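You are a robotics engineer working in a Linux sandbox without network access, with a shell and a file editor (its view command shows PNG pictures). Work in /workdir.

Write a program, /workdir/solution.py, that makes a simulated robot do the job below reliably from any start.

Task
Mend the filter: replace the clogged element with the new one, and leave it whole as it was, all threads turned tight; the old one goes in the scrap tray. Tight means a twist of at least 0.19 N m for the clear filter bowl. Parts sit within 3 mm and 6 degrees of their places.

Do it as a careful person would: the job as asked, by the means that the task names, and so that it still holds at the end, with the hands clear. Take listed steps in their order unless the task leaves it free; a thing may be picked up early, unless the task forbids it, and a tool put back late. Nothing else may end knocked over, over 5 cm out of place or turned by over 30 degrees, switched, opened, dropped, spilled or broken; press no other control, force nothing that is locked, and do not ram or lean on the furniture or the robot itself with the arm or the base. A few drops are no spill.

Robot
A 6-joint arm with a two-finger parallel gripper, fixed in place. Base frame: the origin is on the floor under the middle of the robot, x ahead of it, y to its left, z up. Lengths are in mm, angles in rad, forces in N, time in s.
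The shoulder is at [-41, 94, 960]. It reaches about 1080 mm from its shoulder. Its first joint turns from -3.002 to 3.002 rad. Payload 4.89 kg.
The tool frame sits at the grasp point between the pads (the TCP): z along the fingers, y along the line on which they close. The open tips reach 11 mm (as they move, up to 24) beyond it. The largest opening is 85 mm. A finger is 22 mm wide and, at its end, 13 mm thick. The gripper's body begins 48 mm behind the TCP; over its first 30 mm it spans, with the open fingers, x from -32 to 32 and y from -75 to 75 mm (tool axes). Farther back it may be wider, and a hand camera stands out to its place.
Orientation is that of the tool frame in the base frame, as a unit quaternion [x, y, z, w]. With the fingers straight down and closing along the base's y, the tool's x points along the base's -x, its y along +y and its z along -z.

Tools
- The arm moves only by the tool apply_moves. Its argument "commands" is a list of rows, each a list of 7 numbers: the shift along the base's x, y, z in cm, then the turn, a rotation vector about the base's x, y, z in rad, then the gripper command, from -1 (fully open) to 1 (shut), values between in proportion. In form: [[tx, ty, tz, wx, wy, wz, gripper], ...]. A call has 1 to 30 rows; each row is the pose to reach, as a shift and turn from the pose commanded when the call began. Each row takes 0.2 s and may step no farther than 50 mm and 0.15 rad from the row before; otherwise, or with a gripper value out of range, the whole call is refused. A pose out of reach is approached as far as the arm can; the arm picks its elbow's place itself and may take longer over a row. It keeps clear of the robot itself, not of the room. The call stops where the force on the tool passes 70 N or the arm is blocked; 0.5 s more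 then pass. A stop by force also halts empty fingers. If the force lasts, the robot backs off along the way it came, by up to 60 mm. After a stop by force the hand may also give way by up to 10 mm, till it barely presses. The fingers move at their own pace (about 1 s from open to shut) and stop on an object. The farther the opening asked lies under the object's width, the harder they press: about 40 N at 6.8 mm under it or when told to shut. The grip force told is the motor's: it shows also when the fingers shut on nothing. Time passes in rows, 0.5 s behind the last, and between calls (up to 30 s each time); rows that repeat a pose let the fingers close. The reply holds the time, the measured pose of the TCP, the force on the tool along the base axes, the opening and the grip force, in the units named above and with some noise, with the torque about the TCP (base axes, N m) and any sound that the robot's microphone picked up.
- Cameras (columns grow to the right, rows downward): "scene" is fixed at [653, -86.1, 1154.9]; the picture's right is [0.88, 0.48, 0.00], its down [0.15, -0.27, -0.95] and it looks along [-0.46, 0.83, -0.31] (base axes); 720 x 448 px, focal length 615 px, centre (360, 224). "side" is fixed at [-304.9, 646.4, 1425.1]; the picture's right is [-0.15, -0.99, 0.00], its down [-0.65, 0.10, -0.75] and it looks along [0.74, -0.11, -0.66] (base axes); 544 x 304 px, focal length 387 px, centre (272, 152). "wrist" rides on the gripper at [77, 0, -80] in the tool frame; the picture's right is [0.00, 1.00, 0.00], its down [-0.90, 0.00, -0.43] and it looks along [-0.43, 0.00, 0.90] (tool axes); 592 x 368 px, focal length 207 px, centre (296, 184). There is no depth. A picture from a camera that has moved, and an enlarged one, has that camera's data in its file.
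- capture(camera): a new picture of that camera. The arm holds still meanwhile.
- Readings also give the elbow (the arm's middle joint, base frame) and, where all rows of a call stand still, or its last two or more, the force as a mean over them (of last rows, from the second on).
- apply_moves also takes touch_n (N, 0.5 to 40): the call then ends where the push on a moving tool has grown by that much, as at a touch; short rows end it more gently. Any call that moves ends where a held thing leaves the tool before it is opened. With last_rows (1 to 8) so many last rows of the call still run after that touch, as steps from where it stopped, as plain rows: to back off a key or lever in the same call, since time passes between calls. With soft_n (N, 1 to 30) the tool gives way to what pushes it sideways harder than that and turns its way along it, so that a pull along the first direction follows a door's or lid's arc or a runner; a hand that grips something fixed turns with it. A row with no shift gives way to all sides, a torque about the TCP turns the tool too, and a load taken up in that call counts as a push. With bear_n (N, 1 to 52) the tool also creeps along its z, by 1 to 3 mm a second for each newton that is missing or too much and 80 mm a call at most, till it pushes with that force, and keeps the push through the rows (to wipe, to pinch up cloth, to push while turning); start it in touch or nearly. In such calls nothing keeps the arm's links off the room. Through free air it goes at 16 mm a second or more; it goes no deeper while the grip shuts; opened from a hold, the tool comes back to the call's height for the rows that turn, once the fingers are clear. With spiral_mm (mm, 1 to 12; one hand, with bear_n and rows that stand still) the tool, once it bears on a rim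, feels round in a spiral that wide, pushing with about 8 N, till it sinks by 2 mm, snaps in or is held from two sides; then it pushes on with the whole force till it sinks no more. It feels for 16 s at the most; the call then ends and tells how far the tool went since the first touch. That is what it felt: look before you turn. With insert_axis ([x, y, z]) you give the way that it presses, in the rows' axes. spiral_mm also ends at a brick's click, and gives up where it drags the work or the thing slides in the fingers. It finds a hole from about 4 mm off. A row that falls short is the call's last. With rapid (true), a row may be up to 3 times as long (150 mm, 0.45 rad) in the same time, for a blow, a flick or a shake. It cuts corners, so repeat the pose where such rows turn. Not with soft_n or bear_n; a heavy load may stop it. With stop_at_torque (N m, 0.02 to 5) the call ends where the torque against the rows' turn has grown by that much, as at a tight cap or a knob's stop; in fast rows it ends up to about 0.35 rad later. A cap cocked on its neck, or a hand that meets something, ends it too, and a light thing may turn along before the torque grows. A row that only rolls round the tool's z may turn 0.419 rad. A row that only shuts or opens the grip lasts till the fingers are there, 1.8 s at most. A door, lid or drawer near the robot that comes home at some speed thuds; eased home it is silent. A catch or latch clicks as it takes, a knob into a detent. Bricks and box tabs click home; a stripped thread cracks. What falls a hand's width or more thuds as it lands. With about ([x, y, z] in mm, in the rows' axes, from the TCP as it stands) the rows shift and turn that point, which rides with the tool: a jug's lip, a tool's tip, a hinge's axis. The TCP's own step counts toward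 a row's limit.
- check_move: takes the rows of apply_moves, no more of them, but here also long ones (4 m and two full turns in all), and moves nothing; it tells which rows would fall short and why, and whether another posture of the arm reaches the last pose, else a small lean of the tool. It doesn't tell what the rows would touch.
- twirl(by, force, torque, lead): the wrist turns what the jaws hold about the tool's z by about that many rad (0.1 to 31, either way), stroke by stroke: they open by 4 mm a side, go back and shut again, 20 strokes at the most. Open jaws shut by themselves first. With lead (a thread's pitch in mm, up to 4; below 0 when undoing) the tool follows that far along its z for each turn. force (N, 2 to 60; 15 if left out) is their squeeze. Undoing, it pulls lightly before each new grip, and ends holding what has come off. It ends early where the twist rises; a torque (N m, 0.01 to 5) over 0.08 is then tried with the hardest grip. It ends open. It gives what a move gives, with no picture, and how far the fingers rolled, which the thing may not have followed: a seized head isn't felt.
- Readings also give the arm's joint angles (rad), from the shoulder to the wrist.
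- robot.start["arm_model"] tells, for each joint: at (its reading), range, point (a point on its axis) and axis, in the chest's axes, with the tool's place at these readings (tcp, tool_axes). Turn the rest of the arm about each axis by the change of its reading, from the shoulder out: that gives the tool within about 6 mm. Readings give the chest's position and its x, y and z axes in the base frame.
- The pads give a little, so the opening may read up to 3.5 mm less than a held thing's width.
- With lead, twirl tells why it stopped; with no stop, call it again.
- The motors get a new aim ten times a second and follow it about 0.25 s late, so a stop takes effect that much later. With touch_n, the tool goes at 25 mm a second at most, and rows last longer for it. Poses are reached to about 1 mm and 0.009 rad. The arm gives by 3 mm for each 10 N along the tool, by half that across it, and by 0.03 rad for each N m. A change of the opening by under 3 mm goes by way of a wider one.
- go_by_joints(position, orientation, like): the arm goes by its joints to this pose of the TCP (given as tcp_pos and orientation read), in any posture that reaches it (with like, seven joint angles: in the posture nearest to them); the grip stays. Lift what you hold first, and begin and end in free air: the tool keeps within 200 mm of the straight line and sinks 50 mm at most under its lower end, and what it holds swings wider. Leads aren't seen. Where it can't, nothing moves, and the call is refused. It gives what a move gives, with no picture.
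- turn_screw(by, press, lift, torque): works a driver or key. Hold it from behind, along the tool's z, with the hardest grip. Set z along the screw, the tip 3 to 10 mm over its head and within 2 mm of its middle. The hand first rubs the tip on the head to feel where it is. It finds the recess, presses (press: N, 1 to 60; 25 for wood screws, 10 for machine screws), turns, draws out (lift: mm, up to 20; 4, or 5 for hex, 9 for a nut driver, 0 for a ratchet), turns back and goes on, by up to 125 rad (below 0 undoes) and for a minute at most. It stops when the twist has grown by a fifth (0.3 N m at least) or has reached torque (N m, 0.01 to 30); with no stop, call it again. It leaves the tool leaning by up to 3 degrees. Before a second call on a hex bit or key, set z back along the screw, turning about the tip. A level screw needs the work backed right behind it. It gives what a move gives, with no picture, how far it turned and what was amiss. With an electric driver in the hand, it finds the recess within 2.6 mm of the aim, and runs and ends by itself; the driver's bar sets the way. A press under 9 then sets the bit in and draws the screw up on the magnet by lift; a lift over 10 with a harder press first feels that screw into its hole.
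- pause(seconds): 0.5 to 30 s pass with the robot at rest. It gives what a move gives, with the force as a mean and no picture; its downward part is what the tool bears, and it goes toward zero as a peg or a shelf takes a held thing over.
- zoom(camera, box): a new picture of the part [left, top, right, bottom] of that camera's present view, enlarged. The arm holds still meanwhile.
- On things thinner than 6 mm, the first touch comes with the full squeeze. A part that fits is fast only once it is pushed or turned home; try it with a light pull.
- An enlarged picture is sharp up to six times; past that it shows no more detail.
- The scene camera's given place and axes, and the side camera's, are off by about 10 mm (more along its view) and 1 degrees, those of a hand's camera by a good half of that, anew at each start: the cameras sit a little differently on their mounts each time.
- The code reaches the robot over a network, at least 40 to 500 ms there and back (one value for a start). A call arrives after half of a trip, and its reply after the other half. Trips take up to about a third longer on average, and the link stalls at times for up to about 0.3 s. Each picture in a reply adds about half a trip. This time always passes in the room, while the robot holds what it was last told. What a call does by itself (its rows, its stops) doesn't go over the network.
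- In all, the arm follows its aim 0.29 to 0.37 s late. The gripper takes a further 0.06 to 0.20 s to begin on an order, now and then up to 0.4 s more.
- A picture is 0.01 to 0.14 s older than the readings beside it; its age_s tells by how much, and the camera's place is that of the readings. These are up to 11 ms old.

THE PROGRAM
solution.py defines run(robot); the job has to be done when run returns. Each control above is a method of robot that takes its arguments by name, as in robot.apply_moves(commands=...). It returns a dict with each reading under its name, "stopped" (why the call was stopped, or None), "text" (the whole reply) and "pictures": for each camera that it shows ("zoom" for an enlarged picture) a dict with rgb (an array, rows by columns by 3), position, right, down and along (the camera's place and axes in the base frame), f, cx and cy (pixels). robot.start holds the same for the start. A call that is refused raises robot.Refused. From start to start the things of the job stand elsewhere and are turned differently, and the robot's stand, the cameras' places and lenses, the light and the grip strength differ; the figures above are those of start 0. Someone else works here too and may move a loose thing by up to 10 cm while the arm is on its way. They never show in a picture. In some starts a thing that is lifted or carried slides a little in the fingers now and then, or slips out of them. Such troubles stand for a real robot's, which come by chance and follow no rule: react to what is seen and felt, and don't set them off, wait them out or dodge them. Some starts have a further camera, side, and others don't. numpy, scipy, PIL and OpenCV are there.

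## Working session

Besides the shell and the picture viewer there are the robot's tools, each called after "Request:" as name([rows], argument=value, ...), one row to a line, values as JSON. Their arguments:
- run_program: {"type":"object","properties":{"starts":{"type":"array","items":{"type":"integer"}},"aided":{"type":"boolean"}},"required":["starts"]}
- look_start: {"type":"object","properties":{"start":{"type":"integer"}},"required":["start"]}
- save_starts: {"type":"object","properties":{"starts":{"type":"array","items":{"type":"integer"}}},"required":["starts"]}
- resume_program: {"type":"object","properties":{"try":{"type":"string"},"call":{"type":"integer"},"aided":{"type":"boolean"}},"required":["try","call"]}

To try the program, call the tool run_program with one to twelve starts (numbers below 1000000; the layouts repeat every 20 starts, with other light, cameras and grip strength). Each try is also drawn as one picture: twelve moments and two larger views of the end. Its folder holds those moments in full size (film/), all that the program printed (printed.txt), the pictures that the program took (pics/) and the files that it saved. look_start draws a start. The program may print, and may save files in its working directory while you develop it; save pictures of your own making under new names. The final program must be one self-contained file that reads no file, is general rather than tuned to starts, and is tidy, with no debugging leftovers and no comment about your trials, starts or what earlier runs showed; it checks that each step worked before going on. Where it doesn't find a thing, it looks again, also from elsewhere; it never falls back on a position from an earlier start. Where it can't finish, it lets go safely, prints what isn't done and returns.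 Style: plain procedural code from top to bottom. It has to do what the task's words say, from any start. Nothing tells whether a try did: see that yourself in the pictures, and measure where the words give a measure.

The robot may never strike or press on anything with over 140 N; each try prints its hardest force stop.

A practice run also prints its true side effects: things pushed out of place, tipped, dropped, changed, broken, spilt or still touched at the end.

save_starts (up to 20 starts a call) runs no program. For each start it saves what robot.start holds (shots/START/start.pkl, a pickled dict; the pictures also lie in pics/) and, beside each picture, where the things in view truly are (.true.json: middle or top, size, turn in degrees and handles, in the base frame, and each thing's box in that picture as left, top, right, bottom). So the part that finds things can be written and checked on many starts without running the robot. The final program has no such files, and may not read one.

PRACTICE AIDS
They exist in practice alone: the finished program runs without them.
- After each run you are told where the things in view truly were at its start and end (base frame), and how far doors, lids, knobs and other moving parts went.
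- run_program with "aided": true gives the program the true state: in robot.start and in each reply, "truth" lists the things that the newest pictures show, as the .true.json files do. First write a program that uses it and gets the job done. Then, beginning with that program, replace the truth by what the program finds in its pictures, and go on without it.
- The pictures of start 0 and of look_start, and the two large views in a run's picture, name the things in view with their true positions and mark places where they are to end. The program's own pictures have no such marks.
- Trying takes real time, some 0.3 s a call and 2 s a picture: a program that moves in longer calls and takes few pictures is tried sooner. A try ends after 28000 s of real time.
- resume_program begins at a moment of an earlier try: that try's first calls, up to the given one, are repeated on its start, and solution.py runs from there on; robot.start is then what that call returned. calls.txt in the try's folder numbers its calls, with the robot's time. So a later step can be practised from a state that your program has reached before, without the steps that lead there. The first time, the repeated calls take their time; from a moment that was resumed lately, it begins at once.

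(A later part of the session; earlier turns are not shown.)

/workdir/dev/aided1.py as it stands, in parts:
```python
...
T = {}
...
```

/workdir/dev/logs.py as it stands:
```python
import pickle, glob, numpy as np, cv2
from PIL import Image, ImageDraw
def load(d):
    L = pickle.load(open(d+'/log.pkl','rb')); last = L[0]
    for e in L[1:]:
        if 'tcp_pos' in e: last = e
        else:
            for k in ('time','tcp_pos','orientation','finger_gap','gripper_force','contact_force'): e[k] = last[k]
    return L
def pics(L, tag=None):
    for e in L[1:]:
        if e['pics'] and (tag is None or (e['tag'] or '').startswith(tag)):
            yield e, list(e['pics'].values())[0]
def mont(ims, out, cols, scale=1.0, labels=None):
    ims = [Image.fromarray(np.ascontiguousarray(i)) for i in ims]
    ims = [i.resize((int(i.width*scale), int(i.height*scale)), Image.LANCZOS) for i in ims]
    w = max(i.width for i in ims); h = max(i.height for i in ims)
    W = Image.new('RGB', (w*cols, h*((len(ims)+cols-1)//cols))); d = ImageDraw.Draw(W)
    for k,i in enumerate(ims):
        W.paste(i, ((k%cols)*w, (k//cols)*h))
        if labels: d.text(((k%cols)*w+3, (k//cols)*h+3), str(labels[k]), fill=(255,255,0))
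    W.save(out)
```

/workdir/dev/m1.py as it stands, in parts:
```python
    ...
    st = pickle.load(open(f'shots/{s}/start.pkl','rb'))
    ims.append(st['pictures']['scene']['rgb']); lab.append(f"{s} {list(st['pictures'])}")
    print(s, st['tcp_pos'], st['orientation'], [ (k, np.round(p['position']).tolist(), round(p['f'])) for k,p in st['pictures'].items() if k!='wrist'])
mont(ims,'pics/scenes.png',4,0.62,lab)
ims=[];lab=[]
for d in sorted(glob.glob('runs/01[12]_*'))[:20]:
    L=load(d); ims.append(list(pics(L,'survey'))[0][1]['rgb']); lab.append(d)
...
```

View /workdir/pics/heat_clear.png

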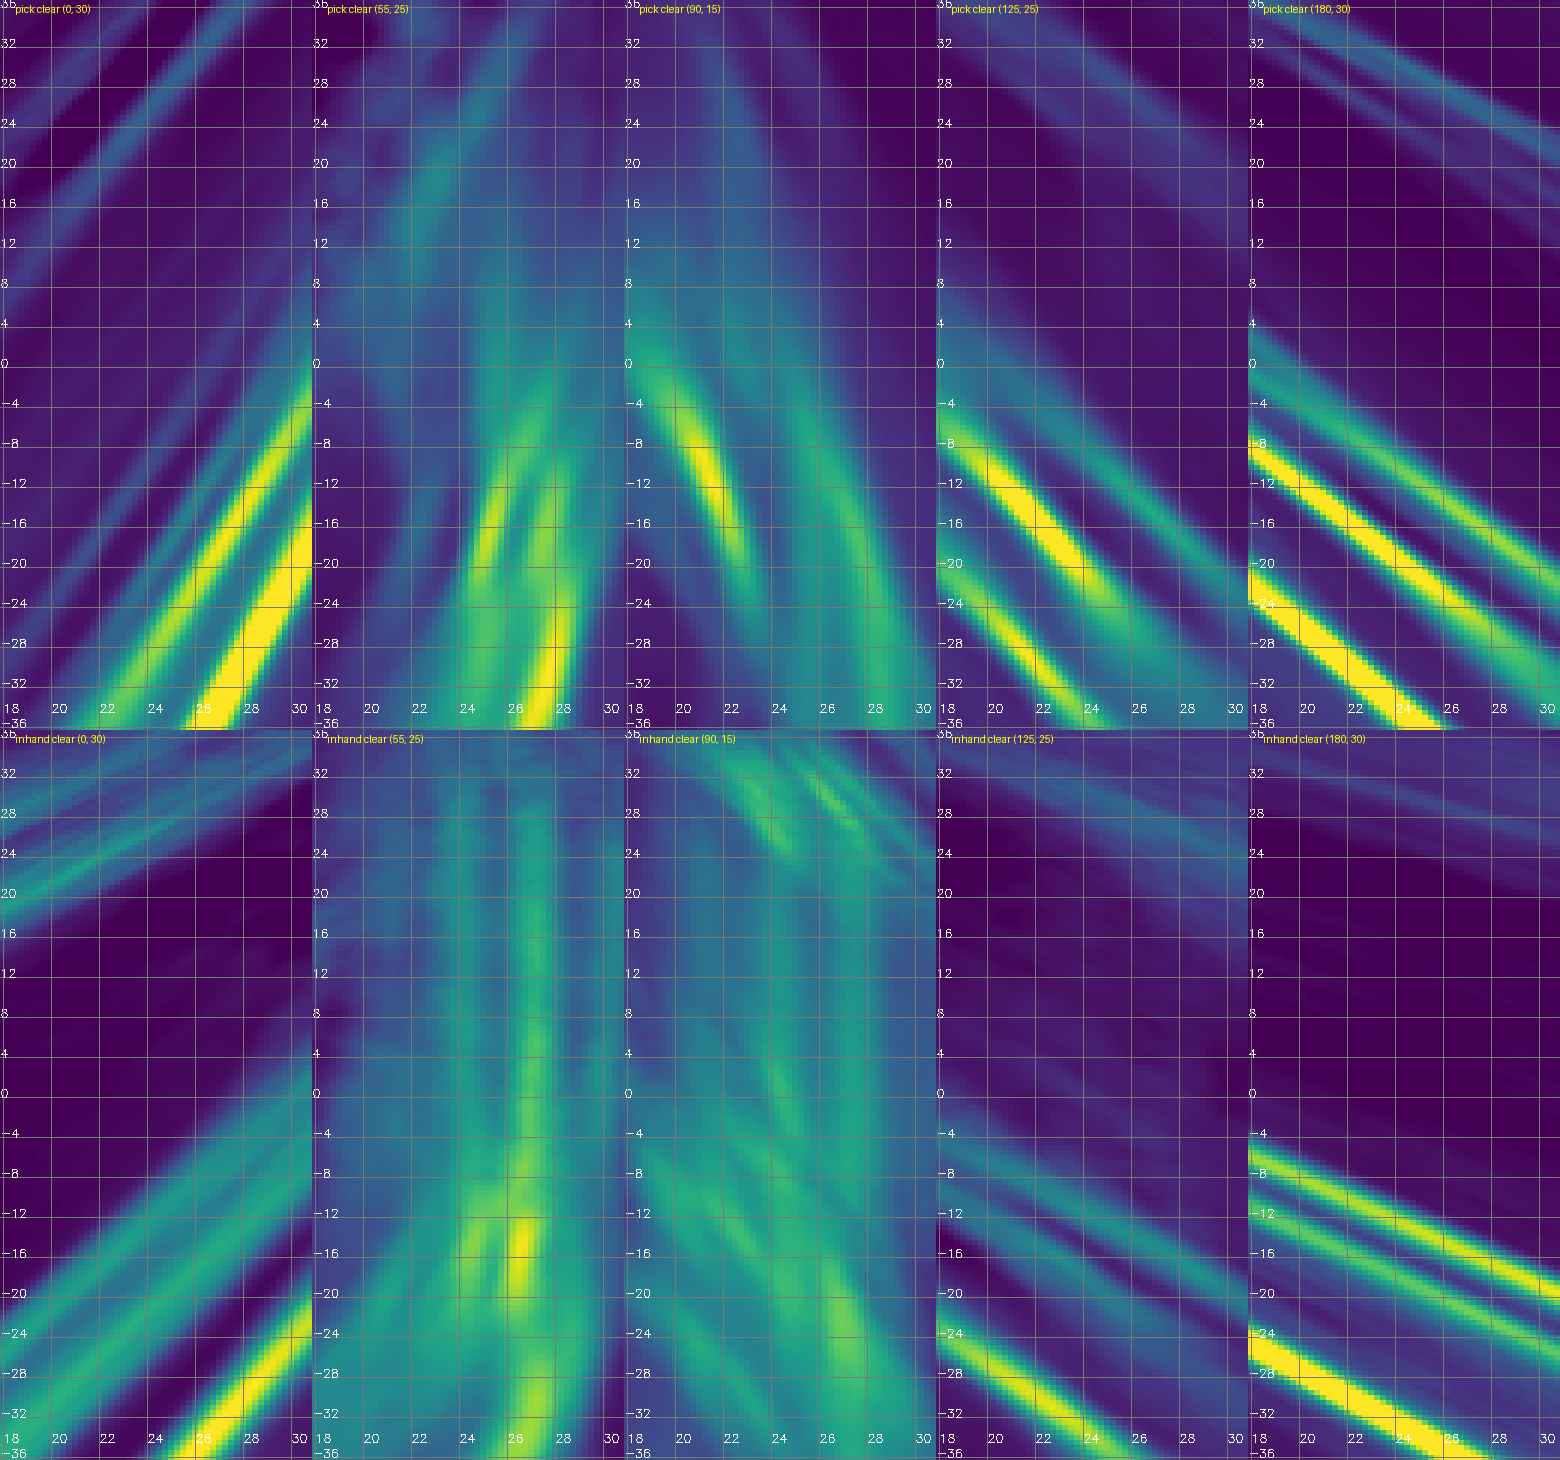

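View /workdir/pics/heat_new.png

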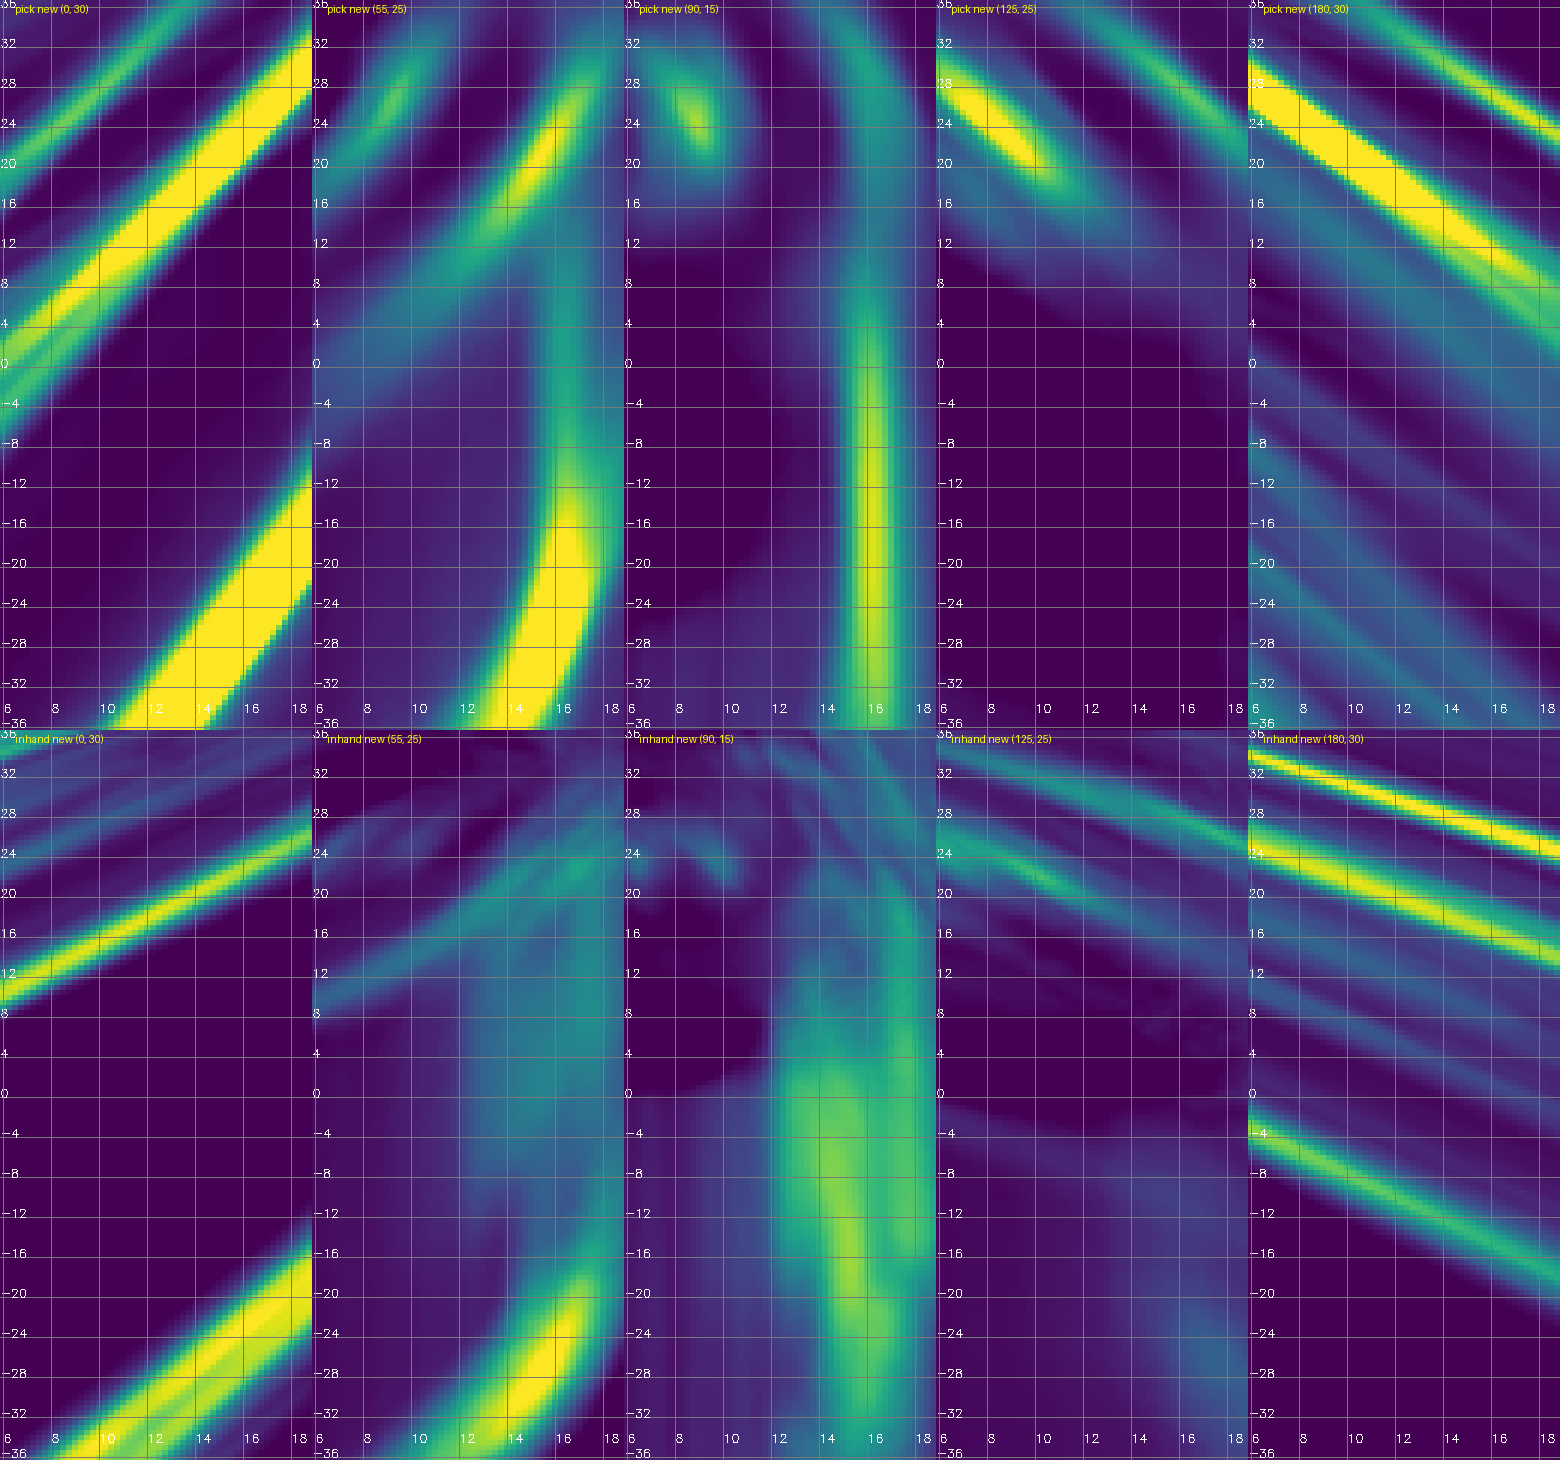

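```bash
cd /workdir && cat > dev/vis.py <<'E'
import itertools
import cv2
import numpy as np
from scipy.ndimage import map_coordinates
from scipy.optimize import least_squares
from scipy.spatial.transform import Rotation
from scipy.special import expit

UP = np.array([0.0, 0.0, 1.0])


def arc(radius, height, middle=0, half=180, count=24):
    angles = np.radians(middle + half * (2 * (np.arange(count) + 0.5) / count - 1))
    return np.stack([np.c_[radius * np.cos(a), radius * np.sin(a), np.full(count, height)]
                     for a in (angles, angles + 0.01)], 1)


def flanks(radius, heights):
    return np.array([[[0, side * radius, h], [0, side * radius, h + 0.1]] for side in (-1, 1) for h in heights])


def dots(*arcs):
    return np.concatenate(arcs)[:, 0]


CAP = np.concatenate([arc(16.5, 27, count=48), arc(9.6, 27), arc(8, 25.4)])
ELEMENT = np.concatenate([arc(16.5, 27, 180, 100), arc(16.3, 23.3, 0, 70, 20), arc(9.6, 27, 0, 100, 12),
                          arc(8.2, 23.3, 180, 70, 12), arc(16.3, -23.3, 0, 65, 12), arc(16.3, -27, 0, 75, 12),
                          flanks(16.2, range(-24, 1, 6))])
RING = np.concatenate([arc(27.5, -32, 0, 75), arc(27.4, -16.5, count=36), arc(22.4, -16.5, 180, 105),
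                       arc(22.5, -31.7, 180, 65)])
AROUND_ELEMENT = dots(arc(23, 27, 180, 100, 10), arc(23, -27, 0, 100, 10))
NEW_PAINT = [('grey', dots(arc(13, 27, count=12))), ('grey', dots(*[arc(16, h, 0, 50, 4) for h in (-15, 0, 15)])),
             ('ground', AROUND_ELEMENT)]
OLD_PAINT = [('grey', dots(arc(13, 27, count=12))), ('brown', dots(*[arc(16, h, 0, 50, 4) for h in (-12, 0, 12)]))]
BOWL_PAINT = [('dark', dots(arc(27, -24, 0, 70, 10))), ('dark', dots(arc(23, -22, 180, 70, 10))),
              ('ground', dots(arc(8, -24, count=6))), ('ground', dots(arc(36, -32, 0, 110, 12)))]
FILTER_PAINT = [('brown', dots(*[arc(16, h, 0, 45, 3) for h in (0, 8, 16)])),
                ('dark', dots(arc(27, -19, 0, 60, 8))),
                ('grey', dots(arc(13, 27, count=8))),
                ('grey', dots(arc(32, -30, 0, 90, 8), arc(32, -48, 0, 60, 6))),
                ('mat', dots(arc(70, -59, 0, 120, 12)))]


def unit(vectors):
    return vectors / np.maximum(np.linalg.norm(vectors, axis=-1, keepdims=True), 1e-9)


def mounted(picture, mount):
    axes = np.column_stack([picture['right'], picture['down'], picture['along']])
    return dict(picture, eye=picture['position'] + axes @ mount[:3],
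                axes=axes @ Rotation.from_rotvec(mount[3:]).as_matrix())


def project(view, points):
    seen = (points - view['eye']) @ view['axes']
    return seen[..., :2] / np.maximum(seen[..., 2:], 1) * view['f'] + [view['cx'], view['cy']]


def sample(image, pixels):
    return map_coordinates(image, [pixels[..., 1] - 0.5, pixels[..., 0] - 0.5], order=1)


def lay(view, centres, axes, points):
    to_eye = view['eye'] - centres
    axes = axes * np.where(np.sum(to_eye * axes, -1, keepdims=True) < 0, -1, 1)
    sideways = unit(np.cross(axes, to_eye))
    return project(view, centres[:, None] + points @ np.stack([np.cross(sideways, axes), sideways, axes], 1))


def log_colours(view):
    return np.log(cv2.GaussianBlur(view['rgb'].astype(np.float32), (0, 0), 1.0) + 4)


def mat_colour(view):
    colours = log_colours(view).reshape(-1, 3)
    colours = colours[colours[:, 1] > np.log(35)]
    green = colours @ [-0.5, 1, -0.5]
    return np.median(colours[green > np.percentile(green, 97) - 0.06], 0)


def colour_classes(view, mat):
    r, light, b = np.moveaxis(log_colours(view) - mat, 2, 0)
    warm, blue = r - light, b - light

    def hue(w, b, spread):
        return expit(4 * (1 - np.hypot(warm - w, blue - b) / spread))

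    classes = dict(mat=hue(0, 0, 0.13) * expit((light + 0.9) / 0.1), red=expit((warm - 0.72) / 0.05) * expit((blue + 0.1) / 0.05),
                   grey=hue(0.22, 0.13, 0.17), brown=hue(0.5, -0.15, 0.26) * expit(-light / 0.1),
                   dark=expit((-0.5 - light) / 0.12))
    return dict(classes, ground=np.maximum(classes['mat'], classes['red']))


def paint_score(view, classes, centres, axes, paint):
    shares = [sample(classes[name], lay(view, centres, axes, points)).mean(1) for name, points in paint]
    return np.prod(np.add(shares, 0.02), 0) ** (1 / len(paint))


def edges(view, sigma):
    r, g, b = np.moveaxis(np.log(view['rgb'].astype(np.float32) + 20), 2, 0)
    image = cv2.GaussianBlur(np.dstack([(r + g + b) / 3, 1.5 * (r - g), 1.5 * (b - g)]), (0, 0), sigma)
    gx, gy = (cv2.Sobel(image, -1, *order) * (sigma / 8) for order in ((1, 0), (0, 1)))
    return [(gx * gx).sum(2), (gx * gy).sum(2), (gy * gy).sum(2)]


def edge_score(view, tensor, centres, axes, outline):
    pixels = lay(view, centres, axes, outline.reshape(-1, 3))
    tx, ty = np.moveaxis(unit(pixels[:, 1::2] - pixels[:, ::2]), 2, 0)
    xx, xy, yy = (sample(part, pixels[:, ::2]) for part in tensor)
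    across = xx * ty * ty - 2 * xy * tx * ty + yy * tx * tx
    return np.log((4e-4 + across) / (4e-4 + 0.5 * (xx + yy - across))).mean(1)


def fit(view, outline, poses, start, span, scale):
    best, scale = np.array(start, float), np.array(scale, float)
    pixels_per_mm = view['f'] / ((poses(best[None])[0][0] - view['eye']) @ view['axes'][:, 2])
    reach = np.round(np.array(span) / scale / 1.3).astype(int)
    for blur, step in ((1.0, 1.3), (0.5, 0.5), (0.3, 0.15)):
        tensor = edges(view, max(1.0, blur * pixels_per_mm))
        for _ in range(6):
            steps = np.array(list(itertools.product(*[range(-n, n + 1) for n in reach])))
            scores = edge_score(view, tensor, *poses(best + steps * step * scale), outline)
            best = best + steps[scores.argmax()] * step * scale
            reach = np.minimum(reach, 2)
            if blur == 1.0 or np.abs(steps[scores.argmax()]).max() < 2:
                break
    return best, scores.max()


def upright(centres):
    return centres, np.broadcast_to(UP, centres.shape)


def peaks(centres, scores, least, count=4, apart=25):
    found = []
    scores = scores.copy()
    while len(found) < count and scores.size and scores.max() > least:
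        found.append(scores.argmax())
        scores[np.linalg.norm(centres - centres[found[-1]], axis=1) < apart] = 0
    return found
E
cat > dev/t2.py <<'E'
import sys, time, json; sys.path.insert(0,'dev')
from logs import *
from vis import *
np.set_printoptions(precision=2, suppress=True, linewidth=200)
g=np.stack(np.meshgrid(np.arange(-1000,1000,5.),np.arange(-1000,1000,5.)),-1).reshape(-1,2)
g=g[(np.hypot(*g.T)>250)&(np.hypot(*g.T)<1000)]
def cands(p,z,paint):
    v=mounted(p,np.zeros(6)); C=np.c_[g,np.full(len(g),z)]
    px=project(v,C); H,W=p['rgb'].shape[:2]; C=C[(px>0).all(1)&(px<[W,H]).all(1)]
    cl=colour_classes(v,mat_colour(v)); s=paint_score(v,cl,*upright(C),paint)
    return [(C[i],s[i]) for i in peaks(C,s,0,3,50)]
def rep(c,T): return ' '.join('(%3.0f %.2f)'%(np.linalg.norm(a[:2]-T[:2]),s) for a,s in c)
if __name__=='__main__':
  for d in sorted(glob.glob('runs/01[12]_*')):
    L=load(d); T={t['name'][:3]: np.array(t.get('centre', t.get('top'))) for e in L[:4] for t in e['truth']}
    t0=time.time(); out=[]
    for cam in ('scene','side'):
        if cam in L[0]['pictures']: out.append(cam+' '+rep(cands(L[0]['pictures'][cam],799,FILTER_PAINT),T['clo']))
    p=list(pics(L,'survey'))[0][1]
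    out.append('surv '+rep(cands(p,799,FILTER_PAINT),T['clo']))
    out.append('new '+rep(cands(p,767,NEW_PAINT),T['new']))
    print(d[9:].ljust(8),' | '.join(out), round(time.time()-t0,1))
E
python3 dev/t2.py
```

```text
start1   scene ( 25 0.91) ( 29 0.52) (100 0.51) | side (  7 0.93) (1036 0.62) (476 0.46) | surv ( 10 0.68) (245 0.51) (191 0.38) | new ( 13 0.94) (130 0.76) (467 0.73) 2.9
start10  scene ( 10 0.88) ( 57 0.58) (718 0.55) | side ( 10 0.77) (382 0.53) (297 0.46) | surv (  5 0.73) (294 0.65) (303 0.59) | new (  4 0.93) (386 0.78) (332 0.78) 2.3
start11  scene ( 25 0.94) (647 0.56) (259 0.56) | side ( 16 0.65) ( 59 0.40) (506 0.40) | surv (  5 0.78) (280 0.59) (230 0.44) | new (  6 0.94) (165 0.76) (506 0.74) 1.7
start13  scene ( 10 0.95) (329 0.58) (300 0.56) | side ( 22 0.87) (589 0.70) (686 0.58) | surv (  0 0.76) (267 0.63) (315 0.59) | new (  4 0.94) (248 0.78) (363 0.77) 1.5
start15  scene ( 40 0.77) ( 14 0.65) (211 0.57) | side (  0 0.74) (524 0.40) ( 76 0.40) | surv (  5 0.73) (305 0.65) (255 0.54) | new (  4 0.96) (230 0.79) (207 0.76) 1.3
start19  scene ( 34 0.79) ( 28 0.53) (302 0.50) | side (264 0.68) (  7 0.63) (257 0.55) | surv (302 0.69) (  0 0.65) (253 0.55) | new (  5 0.86) (133 0.77) (396 0.75) 3.0
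start4   scene ( 30 0.91) ( 68 0.54) (132 0.43) | side ( 22 0.83) (526 0.45) ( 71 0.43) | surv ( 10 0.72) (261 0.56) (210 0.36) | new (214 0.76) (443 0.74) (507 0.74) 1.4
start5   scene ( 22 0.89) ( 67 0.68) (216 0.58) | side ( 15 0.87) (309 0.54) ( 80 0.47) | surv (  0 0.76) (283 0.65) (241 0.57) | new (  5 0.94) (275 0.79) (242 0.78) 1.0
start6   scene ( 35 0.86) (802 0.54) (320 0.54) | side (  7 0.81) ( 66 0.44) (580 0.40) | surv ( 11 0.68) (285 0.64) (285 0.60) | new (  8 0.93) (429 0.78) (378 0.77) 1.2
start7   scene ( 14 0.92) (315 0.57) (318 0.51) | side ( 10 0.62) (215 0.55) (1611 0.52) | surv ( 10 0.67) (336 0.65) (318 0.62) | new ( 14 0.96) (217 0.80) (155 0.76) 2.2
start8   scene ( 10 0.88) ( 51 0.62) (100 0.50) | side ( 14 0.84) (694 0.54) (561 0.51) | surv ( 10 0.76) (310 0.56) (289 0.49) | new (  7 0.91) (343 0.78) (341 0.77) 1.6
start9   scene ( 20 0.92) (180 0.39) ( 70 0.39) | side ( 11 0.88) (694 0.60) (288 0.53) | surv (  5 0.78) (292 0.66) (307 0.62) | new (  6 0.93) (416 0.78) (116 0.75) 2.0
start0   scene ( 39 0.94) (658 0.62) (607 0.57) | side ( 11 0.87) ( 45 0.42) ( 60 0.38) | surv (  7 0.75) (261 0.68) (321 0.65) | new ( 11 0.95) (270 0.78) (241 0.76) 1.0
start12  scene ( 74 0.95) (124 0.56) (801 0.45) | side (  0 0.45) (1278 0.40) (1292 0.40) | surv ( 10 0.68) (261 0.52) (178 0.37) | new (  9 0.91) (408 0.76) (162 0.75) 1.0
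start14  scene ( 41 0.93) ( 92 0.56) (675 0.41) | side ( 11 0.77) (669 0.55) (251 0.50) | surv (  5 0.73) (284 0.64) (246 0.55) | new (  4 0.90) (267 0.77) ( 89 0.76) 1.0
start16  scene ( 50 0.90) (320 0.59) (331 0.54) | side (  7 0.81) (225 0.62) (269 0.56) | surv (  5 0.75) (275 0.62) (303 0.59) | new (  7 0.95) (239 0.77) (290 0.77) 1.2
start17  scene ( 10 0.95) (322 0.88) (242 0.66) | side ( 25 0.87) (303 0.59) (262 0.54) | surv ( 10 0.75) (315 0.65) (311 0.63) | new ( 11 0.95) (331 0.79) (296 0.78) 1.2
start18  scene ( 30 0.95) (460 0.69) (773 0.58) | side ( 10 0.76) (235 0.58) (659 0.57) | surv (  5 0.73) (235 0.60) (287 0.59) | new (  3 0.95) (206 0.77) (196 0.76) 1.1
start22  scene (  5 0.91) (664 0.65) (311 0.58) | side ( 21 0.86) (325 0.54) (341 0.53) | surv (  5 0.73) (281 0.64) (327 0.62) | new (  3 0.92) (362 0.77) (437 0.77) 2.4
start25  scene ( 25 0.91) ( 54 0.71) (296 0.57) | side ( 10 0.67) (546 0.56) (494 0.52) | surv (  5 0.79) (276 0.64) (250 0.59) | new ( 10 0.96) (285 0.77) (243 0.77) 1.2
start27  scene ( 15 0.95) ( 65 0.59) (282 0.57) | side ( 10 0.88) (657 0.59) (316 0.56) | surv (  7 0.73) (301 0.68) (316 0.63) | new (  5 0.96) (210 0.77) (154 0.77) 2.2
start31  scene ( 22 0.94) (757 0.57) (708 0.53) | side ( 21 0.67) (1119 0.65) (1086 0.61) | surv (  7 0.79) (285 0.60) (235 0.39) | new (  6 0.97) (165 0.75) (508 0.74) 2.1
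start33  scene ( 35 0.78) (305 0.61) (544 0.61) | side ( 11 0.92) (328 0.57) (760 0.52) | surv (  5 0.80) (268 0.65) (308 0.60) | new (  4 0.93) (349 0.79) (241 0.77) 3.0
start39  scene (  5 0.88) ( 45 0.57) (734 0.56) | side ( 11 0.82) (700 0.57) (897 0.54) | surv ( 10 0.72) (285 0.66) (235 0.49) | new (  4 0.86) (243 0.75) (399 0.74) 0.9
```

```bash
cd /workdir && cat > dev/t3.py <<'E'
import sys, time, json; sys.path.insert(0,'dev')
from logs import *
from vis import *
np.set_printoptions(precision=2, suppress=True, linewidth=200)
M=pickle.load(open('dev/mounts.pkl','rb'))
rng=np.random.default_rng(0)
K={'new':(ELEMENT,NEW_PAINT),'clogged':(ELEMENT,OLD_PAINT),'clear':(RING,BOWL_PAINT)}
res={}
for d in sorted(M):
    L=load(d); mat=mat_colour(list(pics(L,'survey'))[0][1])
    for n,(O,PT) in K.items():
        for k,(e,p) in enumerate(pics(L,'pick '+n)):
            t=[t for t in e['truth'] if t['name'].startswith(n)]
            if not t: continue
            c=np.array(t[0]['centre'],float); v=mounted(p,M[d]); px=project(v,c)
            if np.abs(px-[296,184]).max()>100: continue
            b,s=fit(v,O,upright,c+np.r_[rng.uniform(-6,6,2),0],(10,10,0),(1,1,3))
            cl=colour_classes(v,mat); ps=paint_score(v,cl,*upright(b[None]),PT)[0]
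            b2,s2=fit(v,O,upright,c+np.r_[rng.uniform(-3,3,3)],(6,6,8),(1,1,2))
            f=c+np.r_[45*unit(rng.normal(size=2)),0]
            b3,s3=fit(v,O,upright,f,(10,10,0),(1,1,3)); p3=paint_score(v,cl,*upright(b3[None]),PT)[0]
            res.setdefault((n,min(k,2)),[]).append([*(b-c)[:2],s,ps,*(b2-c),s2,s3,p3])
for k,v in sorted(res.items()):
    v=np.array(v); print(k,len(v)); print('  min',v.min(0)); print('  med',np.median(v,0)); print('  max',v.max(0))
E
time python3 dev/t3.py
```

```text
('clear', 0) 23
  min [-0.92 -0.66  2.61  0.81 -1.05 -1.    0.36  2.65  0.16  0.11]
  med [-0.03  0.42  2.96  0.9  -0.42 -0.07  1.28  2.98  0.25  0.22]
  max [0.91 1.17 3.26 0.96 0.37 0.76 2.56 3.27 0.36 0.37]
('clear', 1) 21
  min [-0.41 -0.37  2.37  0.8  -1.06 -0.87  0.44  2.44  0.15  0.09]
  med [ 0.03  0.41  2.75  0.89 -0.36  0.01  1.05  2.83  0.22  0.22]
  max [0.99 0.71 2.99 0.96 0.78 0.43 2.18 3.04 0.33 0.33]
('clear', 2) 25
  min [-1.08 -1.4   2.05  0.6  -1.55 -2.    0.01  2.14  0.12  0.04]
  med [0.31 0.35 2.48 0.85 0.01 0.02 0.71 2.52 0.2  0.33]
  max [1.39 1.88 3.06 0.94 1.39 1.8  1.63 3.11 0.36 0.62]
('clogged', 0) 24
  min [-0.41 -0.67  2.52  0.93 -0.27  0.28 -5.08  2.73  0.32  0.07]
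  med [ 0.37  0.25  3.02  0.95  1.02  0.97 -2.78  3.14  0.49  0.12]
  max [ 1.16  1.27  3.34  0.97  2.09  2.23 -0.01  3.39  0.73  0.27]
('clogged', 1) 24
  min [-1.7  -1.76  2.51  0.93 -0.72 -1.49 -3.11  2.56  0.27  0.05]
  med [ 0.53 -0.09  2.8   0.96  1.17  0.62 -1.62  2.9   0.42  0.14]
  max [1.59 1.48 3.34 0.97 2.05 1.94 0.26 3.4  0.83 0.25]
('clogged', 2) 24
  min [-3.09 -4.23  2.37  0.78 -3.11 -3.26 -1.91  2.39  0.17  0.06]
  med [ 0.59 -0.41  2.98  0.96  0.88  0.15 -0.75  3.05  0.45  0.12]
  max [2.3  2.57 3.26 0.97 2.85 3.39 0.05 3.31 0.71 0.23]
('new', 0) 24
  min [-1.15 -0.7   3.08  0.89 -0.96 -0.83 -1.58  3.08  0.12  0.2 ]
  med [ 0.08 -0.08  3.55  0.96  0.06  0.02 -0.2   3.55  0.31  0.37]
  max [0.59 0.88 3.92 0.97 0.91 0.94 1.18 3.94 0.78 0.5 ]
('new', 1) 21
  min [-2.19 -1.96  3.26  0.92 -1.51 -1.9  -1.04  3.29  0.13  0.06]
  med [ 0.24  0.08  3.53  0.96  0.38  0.04 -0.38  3.56  0.31  0.37]
  max [0.9  1.73 4.01 0.97 1.09 1.93 0.92 4.02 1.09 0.53]
('new', 2) 25
  min [-3.32 -3.85  3.33  0.72 -2.92 -3.84 -1.1   3.34  0.13  0.1 ]
  med [ 0.24 -0.37  3.65  0.95  0.62 -0.04 -0.64  3.81  0.36  0.24]
  max [1.17 2.44 4.19 0.97 1.73 2.95 0.4  4.18 0.55 0.61]
real	1m37.566s
user	1m32.298s
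sys	0m7.677s
```

```bash
cd /workdir && cat > dev/t4.py <<'E'
import sys, time, json; sys.path.insert(0,'dev')
from logs import *
from vis import *
np.set_printoptions(precision=2, suppress=True, linewidth=200)
M=pickle.load(open('dev/mounts.pkl','rb'))
rng=np.random.default_rng(0)
K={'new':(ELEMENT,NEW_PAINT),'clogged':(ELEMENT,OLD_PAINT),'clear':(RING,BOWL_PAINT)}
res={}
for d in sorted(M)[::int(sys.argv[1])]:
    L=load(d)
    for n,(O,PT) in K.items():
        for k,(e,p) in enumerate(pics(L,'inhand '+n)):
            if not 360<p['f']<380: continue
            t=[t for t in e['truth'] if t['name'].startswith(n)]
            if not t: continue
            c=np.array(t[0]['centre'],float); v=mounted(p,M[d])
            R=Rotation.from_quat(e['orientation']); P=np.array(e['tcp_pos']); ct=R.inv().apply(c-P)
            if np.linalg.norm(ct)>50: continue
            def poses(G): return P+R.apply(np.c_[G[:,0],0*G[:,0],G[:,1]]), R.apply(np.c_[np.sin(G[:,2]),0*G[:,0],-np.cos(G[:,2])])
            b,s=fit(v,O,poses,(0,22,0),(5,16,.25),(1,1,.03))
            r=[b[0]-ct[0],b[1]-ct[2],np.degrees(b[2]),s,t[0]['tilt']]
            res.setdefault((n,k),[]).append(r)
            if abs(r[0])>1.5 or abs(r[1])>2 or abs(r[2])>4: print(d,n,k,np.array(r),ct)
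for k,v in sorted(res.items()):
    v=np.array(v); print(k,len(v),'  min',v.min(0),'  med',np.median(v,0),'  max',v.max(0))
E
time python3 dev/t4.py 2
```

```text
runs/011_start1 new 2 [-1.8   1.25  1.38  2.74  0.  ] [-0.3   0.05 13.9 ]
runs/011_start1 new 3 [-2.75  1.15  1.38  2.3   0.  ] [ 0.65 -0.22 14.  ]
runs/011_start1 clogged 0 [-3.72  2.6   2.49  2.33  0.  ] [ 0.02 -0.28 13.5 ]
runs/011_start1 clogged 1 [-2.15  1.2   1.12  2.25  0.  ] [ 0.7   0.06 13.3 ]
runs/011_start1 clear 7 [-2.4  -1.9  -6.7   1.47  0.  ] [-0.2  -0.45 14.5 ]
runs/011_start11 new 2 [-1.78  1.75  0.86  2.33  0.  ] [-0.32 -0.24 13.4 ]
runs/011_start11 clogged 0 [-4.16  2.7   2.75  2.21  0.  ] [ 0.86  0.09 14.  ]
runs/011_start11 clear 7 [-2.22 -1.4  -5.59  1.56  1.  ] [ 0.12  0.38 14.3 ]
runs/011_start15 new 2 [-2.33  2.95  2.23  1.67  0.  ] [-0.37 -0.2  13.8 ]
runs/011_start15 new 3 [-1.73  2.7   1.72  1.94  0.  ] [-0.47  0.1  13.7 ]
runs/011_start15 clogged 0 [-3.58  3.35  3.87  2.1   0.  ] [ 0.18 -0.03 14.4 ]
runs/011_start15 clogged 1 [-1.69  1.95  3.01  1.76  0.  ] [ 0.39 -0.03 14.2 ]
runs/011_start15 clear 1 [-0.64  3.1   2.92  2.18  0.  ] [-0.11 -0.31 13.4 ]
runs/011_start4 new 0 [-2.2   0.45 -0.52  3.43  0.  ] [ 0.  0. 14.]
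runs/011_start4 new 1 [-1.8   0.4  -0.26  3.25  0.  ] [-1.05 -0.37 14.2 ]
runs/011_start4 new 2 [-2.17  0.5  -0.34  3.17  0.  ] [-0.23 -0.61 14.5 ]
runs/011_start4 clogged 0 [-6.87  4.2   2.49  3.09  0.  ] [-0.18 -0.36 13.8 ]
runs/011_start4 clogged 1 [-3.42  1.25  0.6   2.74  0.  ] [-0.23 -0.43 14.3 ]
runs/011_start4 clear 2 [-1.5  -0.35 -0.86  2.83  0.  ] [ 0.85  0.01 13.9 ]
runs/011_start6 new 0 [-3.31  4.   -1.29  1.63  0.  ] [ 0.36 -0.23 13.3 ]
runs/011_start6 new 1 [-1.95  2.55 -1.03  1.78  0.  ] [ 0.35  0.55 13.7 ]
runs/011_start6 new 2 [-2.86  3.45 -0.26  1.67  0.  ] [ 0.21 -0.57 13.4 ]
runs/011_start6 new 3 [-4.28  4.2   0.    1.38  0.  ] [ 0.63  0.05 13.5 ]
runs/011_start6 clogged 0 [-5.48  4.75  2.84  2.02  0.  ] [-0.57  0.48 14.  ]
runs/011_start6 clogged 1 [-2.94  3.89  0.    1.67  0.  ] [-1.26  0.38 14.01]
runs/011_start6 clear 1 [-0.67  3.2   2.75  2.28  0.  ] [-0.48 -0.25 13.4 ]
runs/011_start6 clear 2 [-0.04  2.95  3.01  1.84  0.  ] [-0.31 -0.07 13.5 ]
runs/011_start6 clear 5 [-1.39  3.1   2.84  2.23  0.  ] [ 0.24 -0.15 13.9 ]
runs/011_start8 new 2 [-1.87  2.05  1.2   1.93  0.  ] [ 0.32  0.22 15.  ]
runs/011_start8 new 3 [-2.19  3.3   1.38  1.6   0.  ] [-0.66 -0.3  14.6 ]
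runs/011_start8 clogged 0 [-0.07 -2.15  6.1   1.87  0.  ] [ 0.22 -0.15 14.1 ]
runs/011_start8 clogged 1 [-0.57  2.1   1.12  1.91  0.  ] [-0.43  0.18 13.6 ]
runs/011_start8 clear 1 [0.78 3.3  2.75 2.16 0.  ] [ 0.07 -0.14 13.9 ]
runs/011_start8 clear 7 [-1.53 -0.8  -5.67  1.62  0.  ] [-0.32  0.27 13.8 ]
runs/012_start0 new 2 [-2.57  1.95  0.77  2.61  0.  ] [ 0.17  0.68 14.  ]
runs/012_start0 clogged 0 [-4.32  3.3   2.23  2.5   0.  ] [ 0.27  0.34 14.  ]
runs/012_start0 clear 7 [-1.27 -1.19 -6.7   1.35  0.  ] [-1.73  0.06 14.89]
runs/012_start14 new 2 [-1.59  2.35  0.86  2.37  0.  ] [ 0.44  0.18 13.8 ]
runs/012_start14 new 3 [-2.92  3.2   1.12  2.16  1.  ] [ 0.97 -0.49 13.8 ]
runs/012_start14 clogged 0 [-6.03  5.45  3.18  2.28  0.  ] [ 0.18 -0.1  14.1 ]
runs/012_start14 clear 5 [-0.16  2.1   2.49  2.6   1.  ] [ 0.61 -0.4  14.4 ]
runs/012_start17 new 0 [-1.64  1.7  -1.03  1.62  0.  ] [-0.46 -0.14 14.6 ]
runs/012_start17 new 1 [-1.77  1.95 -0.26  1.68  0.  ] [ 0.02 -0.37 14.2 ]
runs/012_start17 new 2 [-2.04  1.3   0.34  1.93  0.  ] [ 0.19 -0.03 14.9 ]
runs/012_start17 new 3 [-3.51  3.15  1.03  1.66  0.  ] [-0.59 -0.1  14.2 ]
runs/012_start17 clogged 0 [-5.3   3.75  1.98  1.75  0.  ] [ 0.15 -0.26 14.3 ]
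runs/012_start17 clogged 2 [-1.22  2.25 -0.6   1.8   0.  ] [-0.13 -0.23 14.1 ]
runs/012_start17 clear 5 [-1.35  3.05  2.15  2.22  0.  ] [-0.1   0.05 13.  ]
runs/012_start17 clear 7 [ 4.09 15.75 20.45  1.51  1.  ] [ 0.01 -0.2  13.1 ]
runs/012_start22 new 2 [-1.68  0.9   0.6   1.91  0.  ] [-0.37 -0.74 13.9 ]
runs/012_start22 new 3 [-2.59  1.8   1.72  2.07  0.  ] [-0.16  0.52 13.5 ]
runs/012_start22 clogged 0 [-4.12  2.55  2.75  2.19  0.  ] [ 0.02  0.28 14.3 ]
runs/012_start22 clear 7 [ 1.97 14.3  10.4   1.32  1.  ] [ 0.03 -0.33 13.7 ]
runs/012_start27 new 0 [-3.14  2.95 -0.17  1.78  0.  ] [ 0.79  0.38 14.2 ]
runs/012_start27 new 1 [-3.3   2.75  0.77  1.81  0.  ] [ 0.4  -0.21 14.7 ]
runs/012_start27 new 2 [-3.72  2.85  0.86  1.9   0.  ] [ 0.77  0.33 14.3 ]
runs/012_start27 new 3 [-3.6   3.7   1.38  1.84  0.  ] [-0.05  0.06 13.7 ]
runs/012_start27 clogged 0 [-6.37  5.15  2.58  2.06  0.  ] [ 0.32 -0.22 14.1 ]
runs/012_start27 clogged 1 [-2.57  2.25  0.    1.76  1.  ] [ 0.32 -0.04 13.4 ]
runs/012_start27 clear 1 [-1.68  2.45  1.63  2.38  0.  ] [-0.57  0.06 13.  ]
runs/012_start27 clear 2 [-1.6   2.55  1.89  2.12  0.  ] [-0.15  0.23 13.  ]
runs/012_start27 clear 4 [-1.49  2.4   2.15  1.86  0.  ] [ 0.69  0.44 14.  ]
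runs/012_start27 clear 5 [-1.8   2.15  1.46  2.4   0.  ] [ 0.7   0.29 14.5 ]
runs/012_start27 clear 7 [ 6.93  3.65 14.09  1.3   0.  ] [-0.03 -0.49 14.1 ]
runs/012_start33 new 2 [-1.73  1.8   1.12  2.23  0.  ] [ 0.48  0.22 14.3 ]
runs/012_start33 new 3 [-2.12  2.05  1.72  2.33  0.  ] [ 0.97 -0.03 14.1 ]
runs/012_start33 clogged 0 [-1.54  2.05  1.63  1.91  0.  ] [-0.66  0.42 13.9 ]
runs/012_start33 clear 1 [-0.21  2.7   2.23  2.55  0.  ] [-0.44 -0.4  13.6 ]
runs/012_start33 clear 5 [-0.78  2.1   2.32  2.46  0.  ] [-0.32 -0.17 14.9 ]
('clear', 0) 12   min [-1.   -1.05 -1.12  2.88  0.  ]   med [-0.02  0.05  0.86  3.09  0.  ]   max [1.03 1.1  1.63 3.41 1.  ]
('clear', 1) 12   min [-1.68 -1.05 -0.77  2.16  0.  ]   med [-0.32  1.42  1.8   2.45  0.  ]   max [0.78 3.3  2.92 3.   0.  ]
('clear', 2) 12   min [-1.6  -1.45 -0.86  1.84  0.  ]   med [-0.38  0.78  1.12  2.2   0.  ]   max [0.77 2.95 3.01 2.83 1.  ]
('clear', 4) 12   min [-1.49 -1.05 -0.52  1.66  0.  ]   med [-0.18  0.85  0.99  2.02  0.  ]   max [1.21 2.4  2.15 2.55 0.  ]
('clear', 5) 12   min [-1.8  -1.4  -1.98  2.2   0.  ]   med [-0.69  0.23  1.42  2.48  0.  ]   max [1.07 3.1  2.84 2.89 1.  ]
('clear', 6) 12   min [-0.96 -0.75 -1.12  2.8   0.  ]   med [0.09 0.17 0.86 3.29 0.  ]   max [0.97 1.05 1.72 3.5  1.  ]
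('clear', 7) 12   min [-2.4 -1.9 -6.7  1.3  0. ]   med [ 0.41 -0.7   0.    1.54  0.  ]   max [ 6.93 15.75 20.45  1.87  1.  ]
('clogged', 0) 12   min [-6.87 -2.15  1.63  1.75  0.  ]   med [-4.24  3.32  2.66  2.15  0.  ]   max [-0.07  5.45  6.1   3.09  0.  ]
('clogged', 1) 12   min [-3.42 -0.2   0.    1.33  0.  ]   med [-1.22  1.3   0.43  2.    0.  ]   max [0.63 3.89 3.01 2.74 1.  ]
('clogged', 2) 12   min [-1.22 -0.9  -1.63  1.65  0.  ]   med [ 0.14  0.5  -0.26  2.2   0.  ]   max [1.05 2.25 0.77 3.14 1.  ]
('clogged', 4) 12   min [-1.39 -1.25 -1.38  1.67  0.  ]   med [-0.01  0.5   0.13  2.19  0.  ]   max [1.34 1.4  1.63 2.87 0.  ]
('new', 0) 12   min [-3.31 -0.15 -1.29  1.62  0.  ]   med [-0.7   0.62  0.04  2.27  0.  ]   max [1.38 4.   0.77 3.43 0.  ]
('new', 1) 12   min [-3.3  -0.45 -1.03  1.63  0.  ]   med [-0.81  1.5  -0.09  2.09  0.  ]   max [0.3  2.75 0.86 3.25 0.  ]
('new', 2) 12   min [-3.72  0.5  -0.34  1.67  0.  ]   med [-1.96  1.88  0.86  2.08  0.  ]   max [-1.59  3.45  2.23  3.17  0.  ]
('new', 3) 12   min [-4.28  0.84 -0.43  1.38  0.  ]   med [-2.39  2.37  1.25  2.11  0.  ]   max [-1.03  4.2   1.72  3.18  1.  ]
real	0m40.906s
user	0m37.495s
sys	0m3.546s
```

```bash
cd /workdir && cat > dev/t5.py <<'E'
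import sys, time, json; sys.path.insert(0,'dev')
from logs import *
from vis import *
np.set_printoptions(precision=2, suppress=True, linewidth=220)
M=pickle.load(open('dev/mounts.pkl','rb'))
D={}
for d in sorted(M):
    L=load(d); obs=[]
    for tag,n,O in (('calib','clogged',CAP),('pick new','new',ELEMENT),('pick clogged','clogged',CAP),('pick clear','clear',RING)):
        for k,(e,p) in enumerate(pics(L,tag)):
            t=[t for t in e['truth'] if t['name'].startswith(n)]
            if not t: continue
            c=np.array(t[0]['centre'],float); v=mounted(p,M[d]); px=project(v,c)
            if np.abs(px-[296,184]).max()>100: continue
            b,s=fit(v,O,upright,c,(5,5,8),(1,1,2))
            off=np.array([0,0,-24. if n=='clear' else 27.])
            q=(b+off-v['eye'])@v['axes']
            obs.append(dict(tag=tag,true=c+off,q=q,pic={k:p[k] for k in p if k!='rgb'},s=s,R=Rotation.from_quat(e['orientation']),tcp=np.array(e['tcp_pos'])))
    D[d]=obs
pickle.dump(D,open('dev/obs.pkl','wb'))
E
time python3 dev/t5.py
cat > dev/t6.py <<'E'
import sys; sys.path.insert(0,'dev')
from logs import *
from vis import *
np.set_printoptions(precision=2, suppress=True, linewidth=220)
D=pickle.load(open('dev/obs.pkl','rb')); M=pickle.load(open('dev/mounts.pkl','rb'))
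for d,obs in list(D.items())[::2]:
    keys=sorted({(o['tag'],tuple(o['true'])) for o in obs})
    def res(x):
        out=[]
        for o in obs:
            v=mounted(o['pic'],x[:6]); i=keys.index((o['tag'],tuple(o['true'])))
            q=(o['true']+x[6+3*i:9+3*i]-v['eye'])@v['axes']
            out+=[*((unit(q)-unit(o['q']))*np.linalg.norm(q)/.1),(np.linalg.norm(q)-np.linalg.norm(o['q']))/1.5]
        return np.r_[out,x[6:]/.3]
    r=least_squares(res,np.zeros(6+3*len(keys)),loss='soft_l1')
    f=r.fun[:4*len(obs)].reshape(-1,4)
    print(d[5:],'old',M[d][:3],np.degrees(M[d][3:]),'new',r.x[:3],np.degrees(r.x[3:6]))
    print('    lat',np.linalg.norm(f[:,:3],axis=1)*.1); print('    dep',f[:,3]*1.5)
E
python3 dev/t6.py
```

```text
011_start1 old [2.28 3.37 1.03] [-0.8  -1.36 -0.1 ] new [4.   3.25 2.02] [-0.83 -1.98  2.47]
    lat [0.05 0.2  0.14 0.33 0.1  0.1  0.07 0.03 0.25 0.16 0.05 0.18 0.06 0.18]
    dep [ 0.14 -0.17  0.01  0.04 -0.23  0.52 -0.22 -0.67  0.84  0.09 -0.88  1.    0.82  0.63]
011_start11 old [-3.33  0.95 -2.81] [ 0.86 -0.09 -0.07] new [-4.47 -0.35 -2.81] [0.45 0.26 0.14]
    lat [0.09 0.1  0.05 0.01 0.24 0.05 0.08 0.11 0.16 0.12 0.01 0.01 0.07 0.2 ]
    dep [ 0.7   0.21  0.1  -0.37 -0.24  0.8   0.64 -0.13  0.27 -0.81 -0.93  0.56  0.46  0.51]
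011_start15 old [-4.77 -2.01  8.48] [-1.29  1.25  0.15] new [-2.63  0.87  8.78] [-0.38  0.52 -0.79]
    lat [0.3  0.2  0.14 0.23 0.03 0.25 0.01 0.13 0.01 0.03 0.07 0.2  0.22 0.04]
    dep [ 0.43  0.48  0.36  1.51 -0.22  0.92 -0.4   0.66  1.06  0.91  0.24  1.54  1.16  0.83]
011_start4 old [  3.56   1.04 -10.92] [ 0.95  0.3  -0.1 ] new [  4.    -1.87 -11.4 ] [0.09 0.2  0.09]
    lat [0.11 0.03 0.15 0.11 0.   0.09 0.11 0.14 0.07 0.07 0.13 0.1  0.04 0.12]
    dep [ 0.34 -0.16  0.38 -0.66  0.01  1.22  1.    0.3   0.3   0.18  0.28  1.52  1.33  0.54]
011_start6 old [-9.45  3.78  1.4 ] [-0.09  0.71  1.  ] new [-9.66  4.38  1.4 ] [-0.06  0.82 -2.03]
    lat [0.02 0.12 0.17 0.11 0.08 0.08 0.04 0.13 0.12 0.24 0.02 0.01 0.07 0.09]
    dep [ 1.03 -0.95  0.31 -0.2   0.89 -0.56 -0.43 -0.65 -0.01  0.04 -0.78  1.31  1.15  0.4 ]
011_start8 old [ 0.49 -2.39 -4.1 ] [0.11 1.35 0.58] new [-0.08 -0.73 -4.24] [ 0.66  1.51 -1.85]
    lat [0.09 0.01 0.15 0.11 0.17 0.16 0.22 0.06 0.13 0.3  0.03 0.03 0.03 0.04]
    dep [ 0.4  -0.67  0.03  0.84 -0.12 -0.8  -0.59 -1.18  0.31  0.35 -0.9   1.05  1.06  1.02]
012_start0 old [ 1.48  1.89 -2.26] [-0.08  0.82  0.68] new [ 3.26  1.45 -2.82] [-0.29  0.27  0.35]
    lat [0.12 0.06 0.19 0.1  0.33 0.07 0.11 0.04 0.16 0.06 0.1  0.09 0.36 0.13]
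    dep [-0.34 -0.09  0.49 -1.64  0.78  0.7   0.08 -0.31  0.94  0.06  0.04  1.57  0.8   0.99]
012_start14 old [-4.71 -2.5  -7.68] [-0.25  0.4   0.29] new [ 2.86 -1.03 -7.7 ] [ 0.13 -1.91  3.3 ]
    lat [0.17 0.08 0.08 0.08 0.35 0.03 0.11 0.06 0.01 0.08 0.15 0.01 0.06 0.09]
    dep [ 1.06 -1.13  1.15  0.78 -0.34 -1.13 -0.56 -0.56  0.99  0.59 -0.25  1.43  0.87  0.13]
012_start17 old [ 4.27 -2.05  3.78] [ 0.6  -2.11 -0.17] new [ 1.46 -3.14  3.13] [ 0.26 -1.15  0.42]
    lat [0.04 0.13 0.09 0.09 0.07 0.11 0.05 0.14 0.05 0.22 0.16 0.15 0.1  0.04]
    dep [ 0.26  0.95  1.39 -0.68  0.18  0.67 -0.06  0.04  0.39  0.42 -0.6   1.16  0.97  0.65]
012_start22 old [ 2.47 -0.29 -5.15] [0.54 0.61 0.95] new [ 3.97 -1.43 -5.33] [0.2  0.12 0.1 ]
    lat [0.1  0.13 0.04 0.24 0.12 0.15 0.36 0.05 0.3  0.16 0.   0.01 0.07 0.07]
    dep [ 0.02 -0.9  -0.07 -1.22  0.22  0.48  0.23  0.07 -0.02  0.46 -0.74  1.17  0.81  0.6 ]
012_start27 old [-6.64  0.55  5.12] [0.27 1.03 0.3 ] new [-0.85  0.47  4.45] [ 0.22 -0.9   2.31]
    lat [0.04 0.01 0.24 0.13 0.14 0.11 0.05 0.05 0.08 0.14 0.06 0.08 0.1  0.07]
    dep [ 1.1  -0.28  0.79 -0.25  0.37  0.35  0.1  -0.84  0.51  0.33 -0.14  1.14  1.35  0.79]
012_start33 old [ 3.66 -0.78 -6.67] [-0.13 -0.27 -0.03] new [-2.7  -0.46 -6.53] [-0.03  1.7  -2.62]
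    lat [0.04 0.04 0.13 0.08 0.09 0.08 0.13 0.12 0.03 0.07 0.1  0.03 0.06 0.04]
    dep [-0.51  0.08  0.53  0.33  0.16 -0.33  0.06 -0.5   0.35 -0.21 -1.25  1.31  0.9   0.18]
real	0m49.361s
user	0m45.468s
sys	0m3.854s
```

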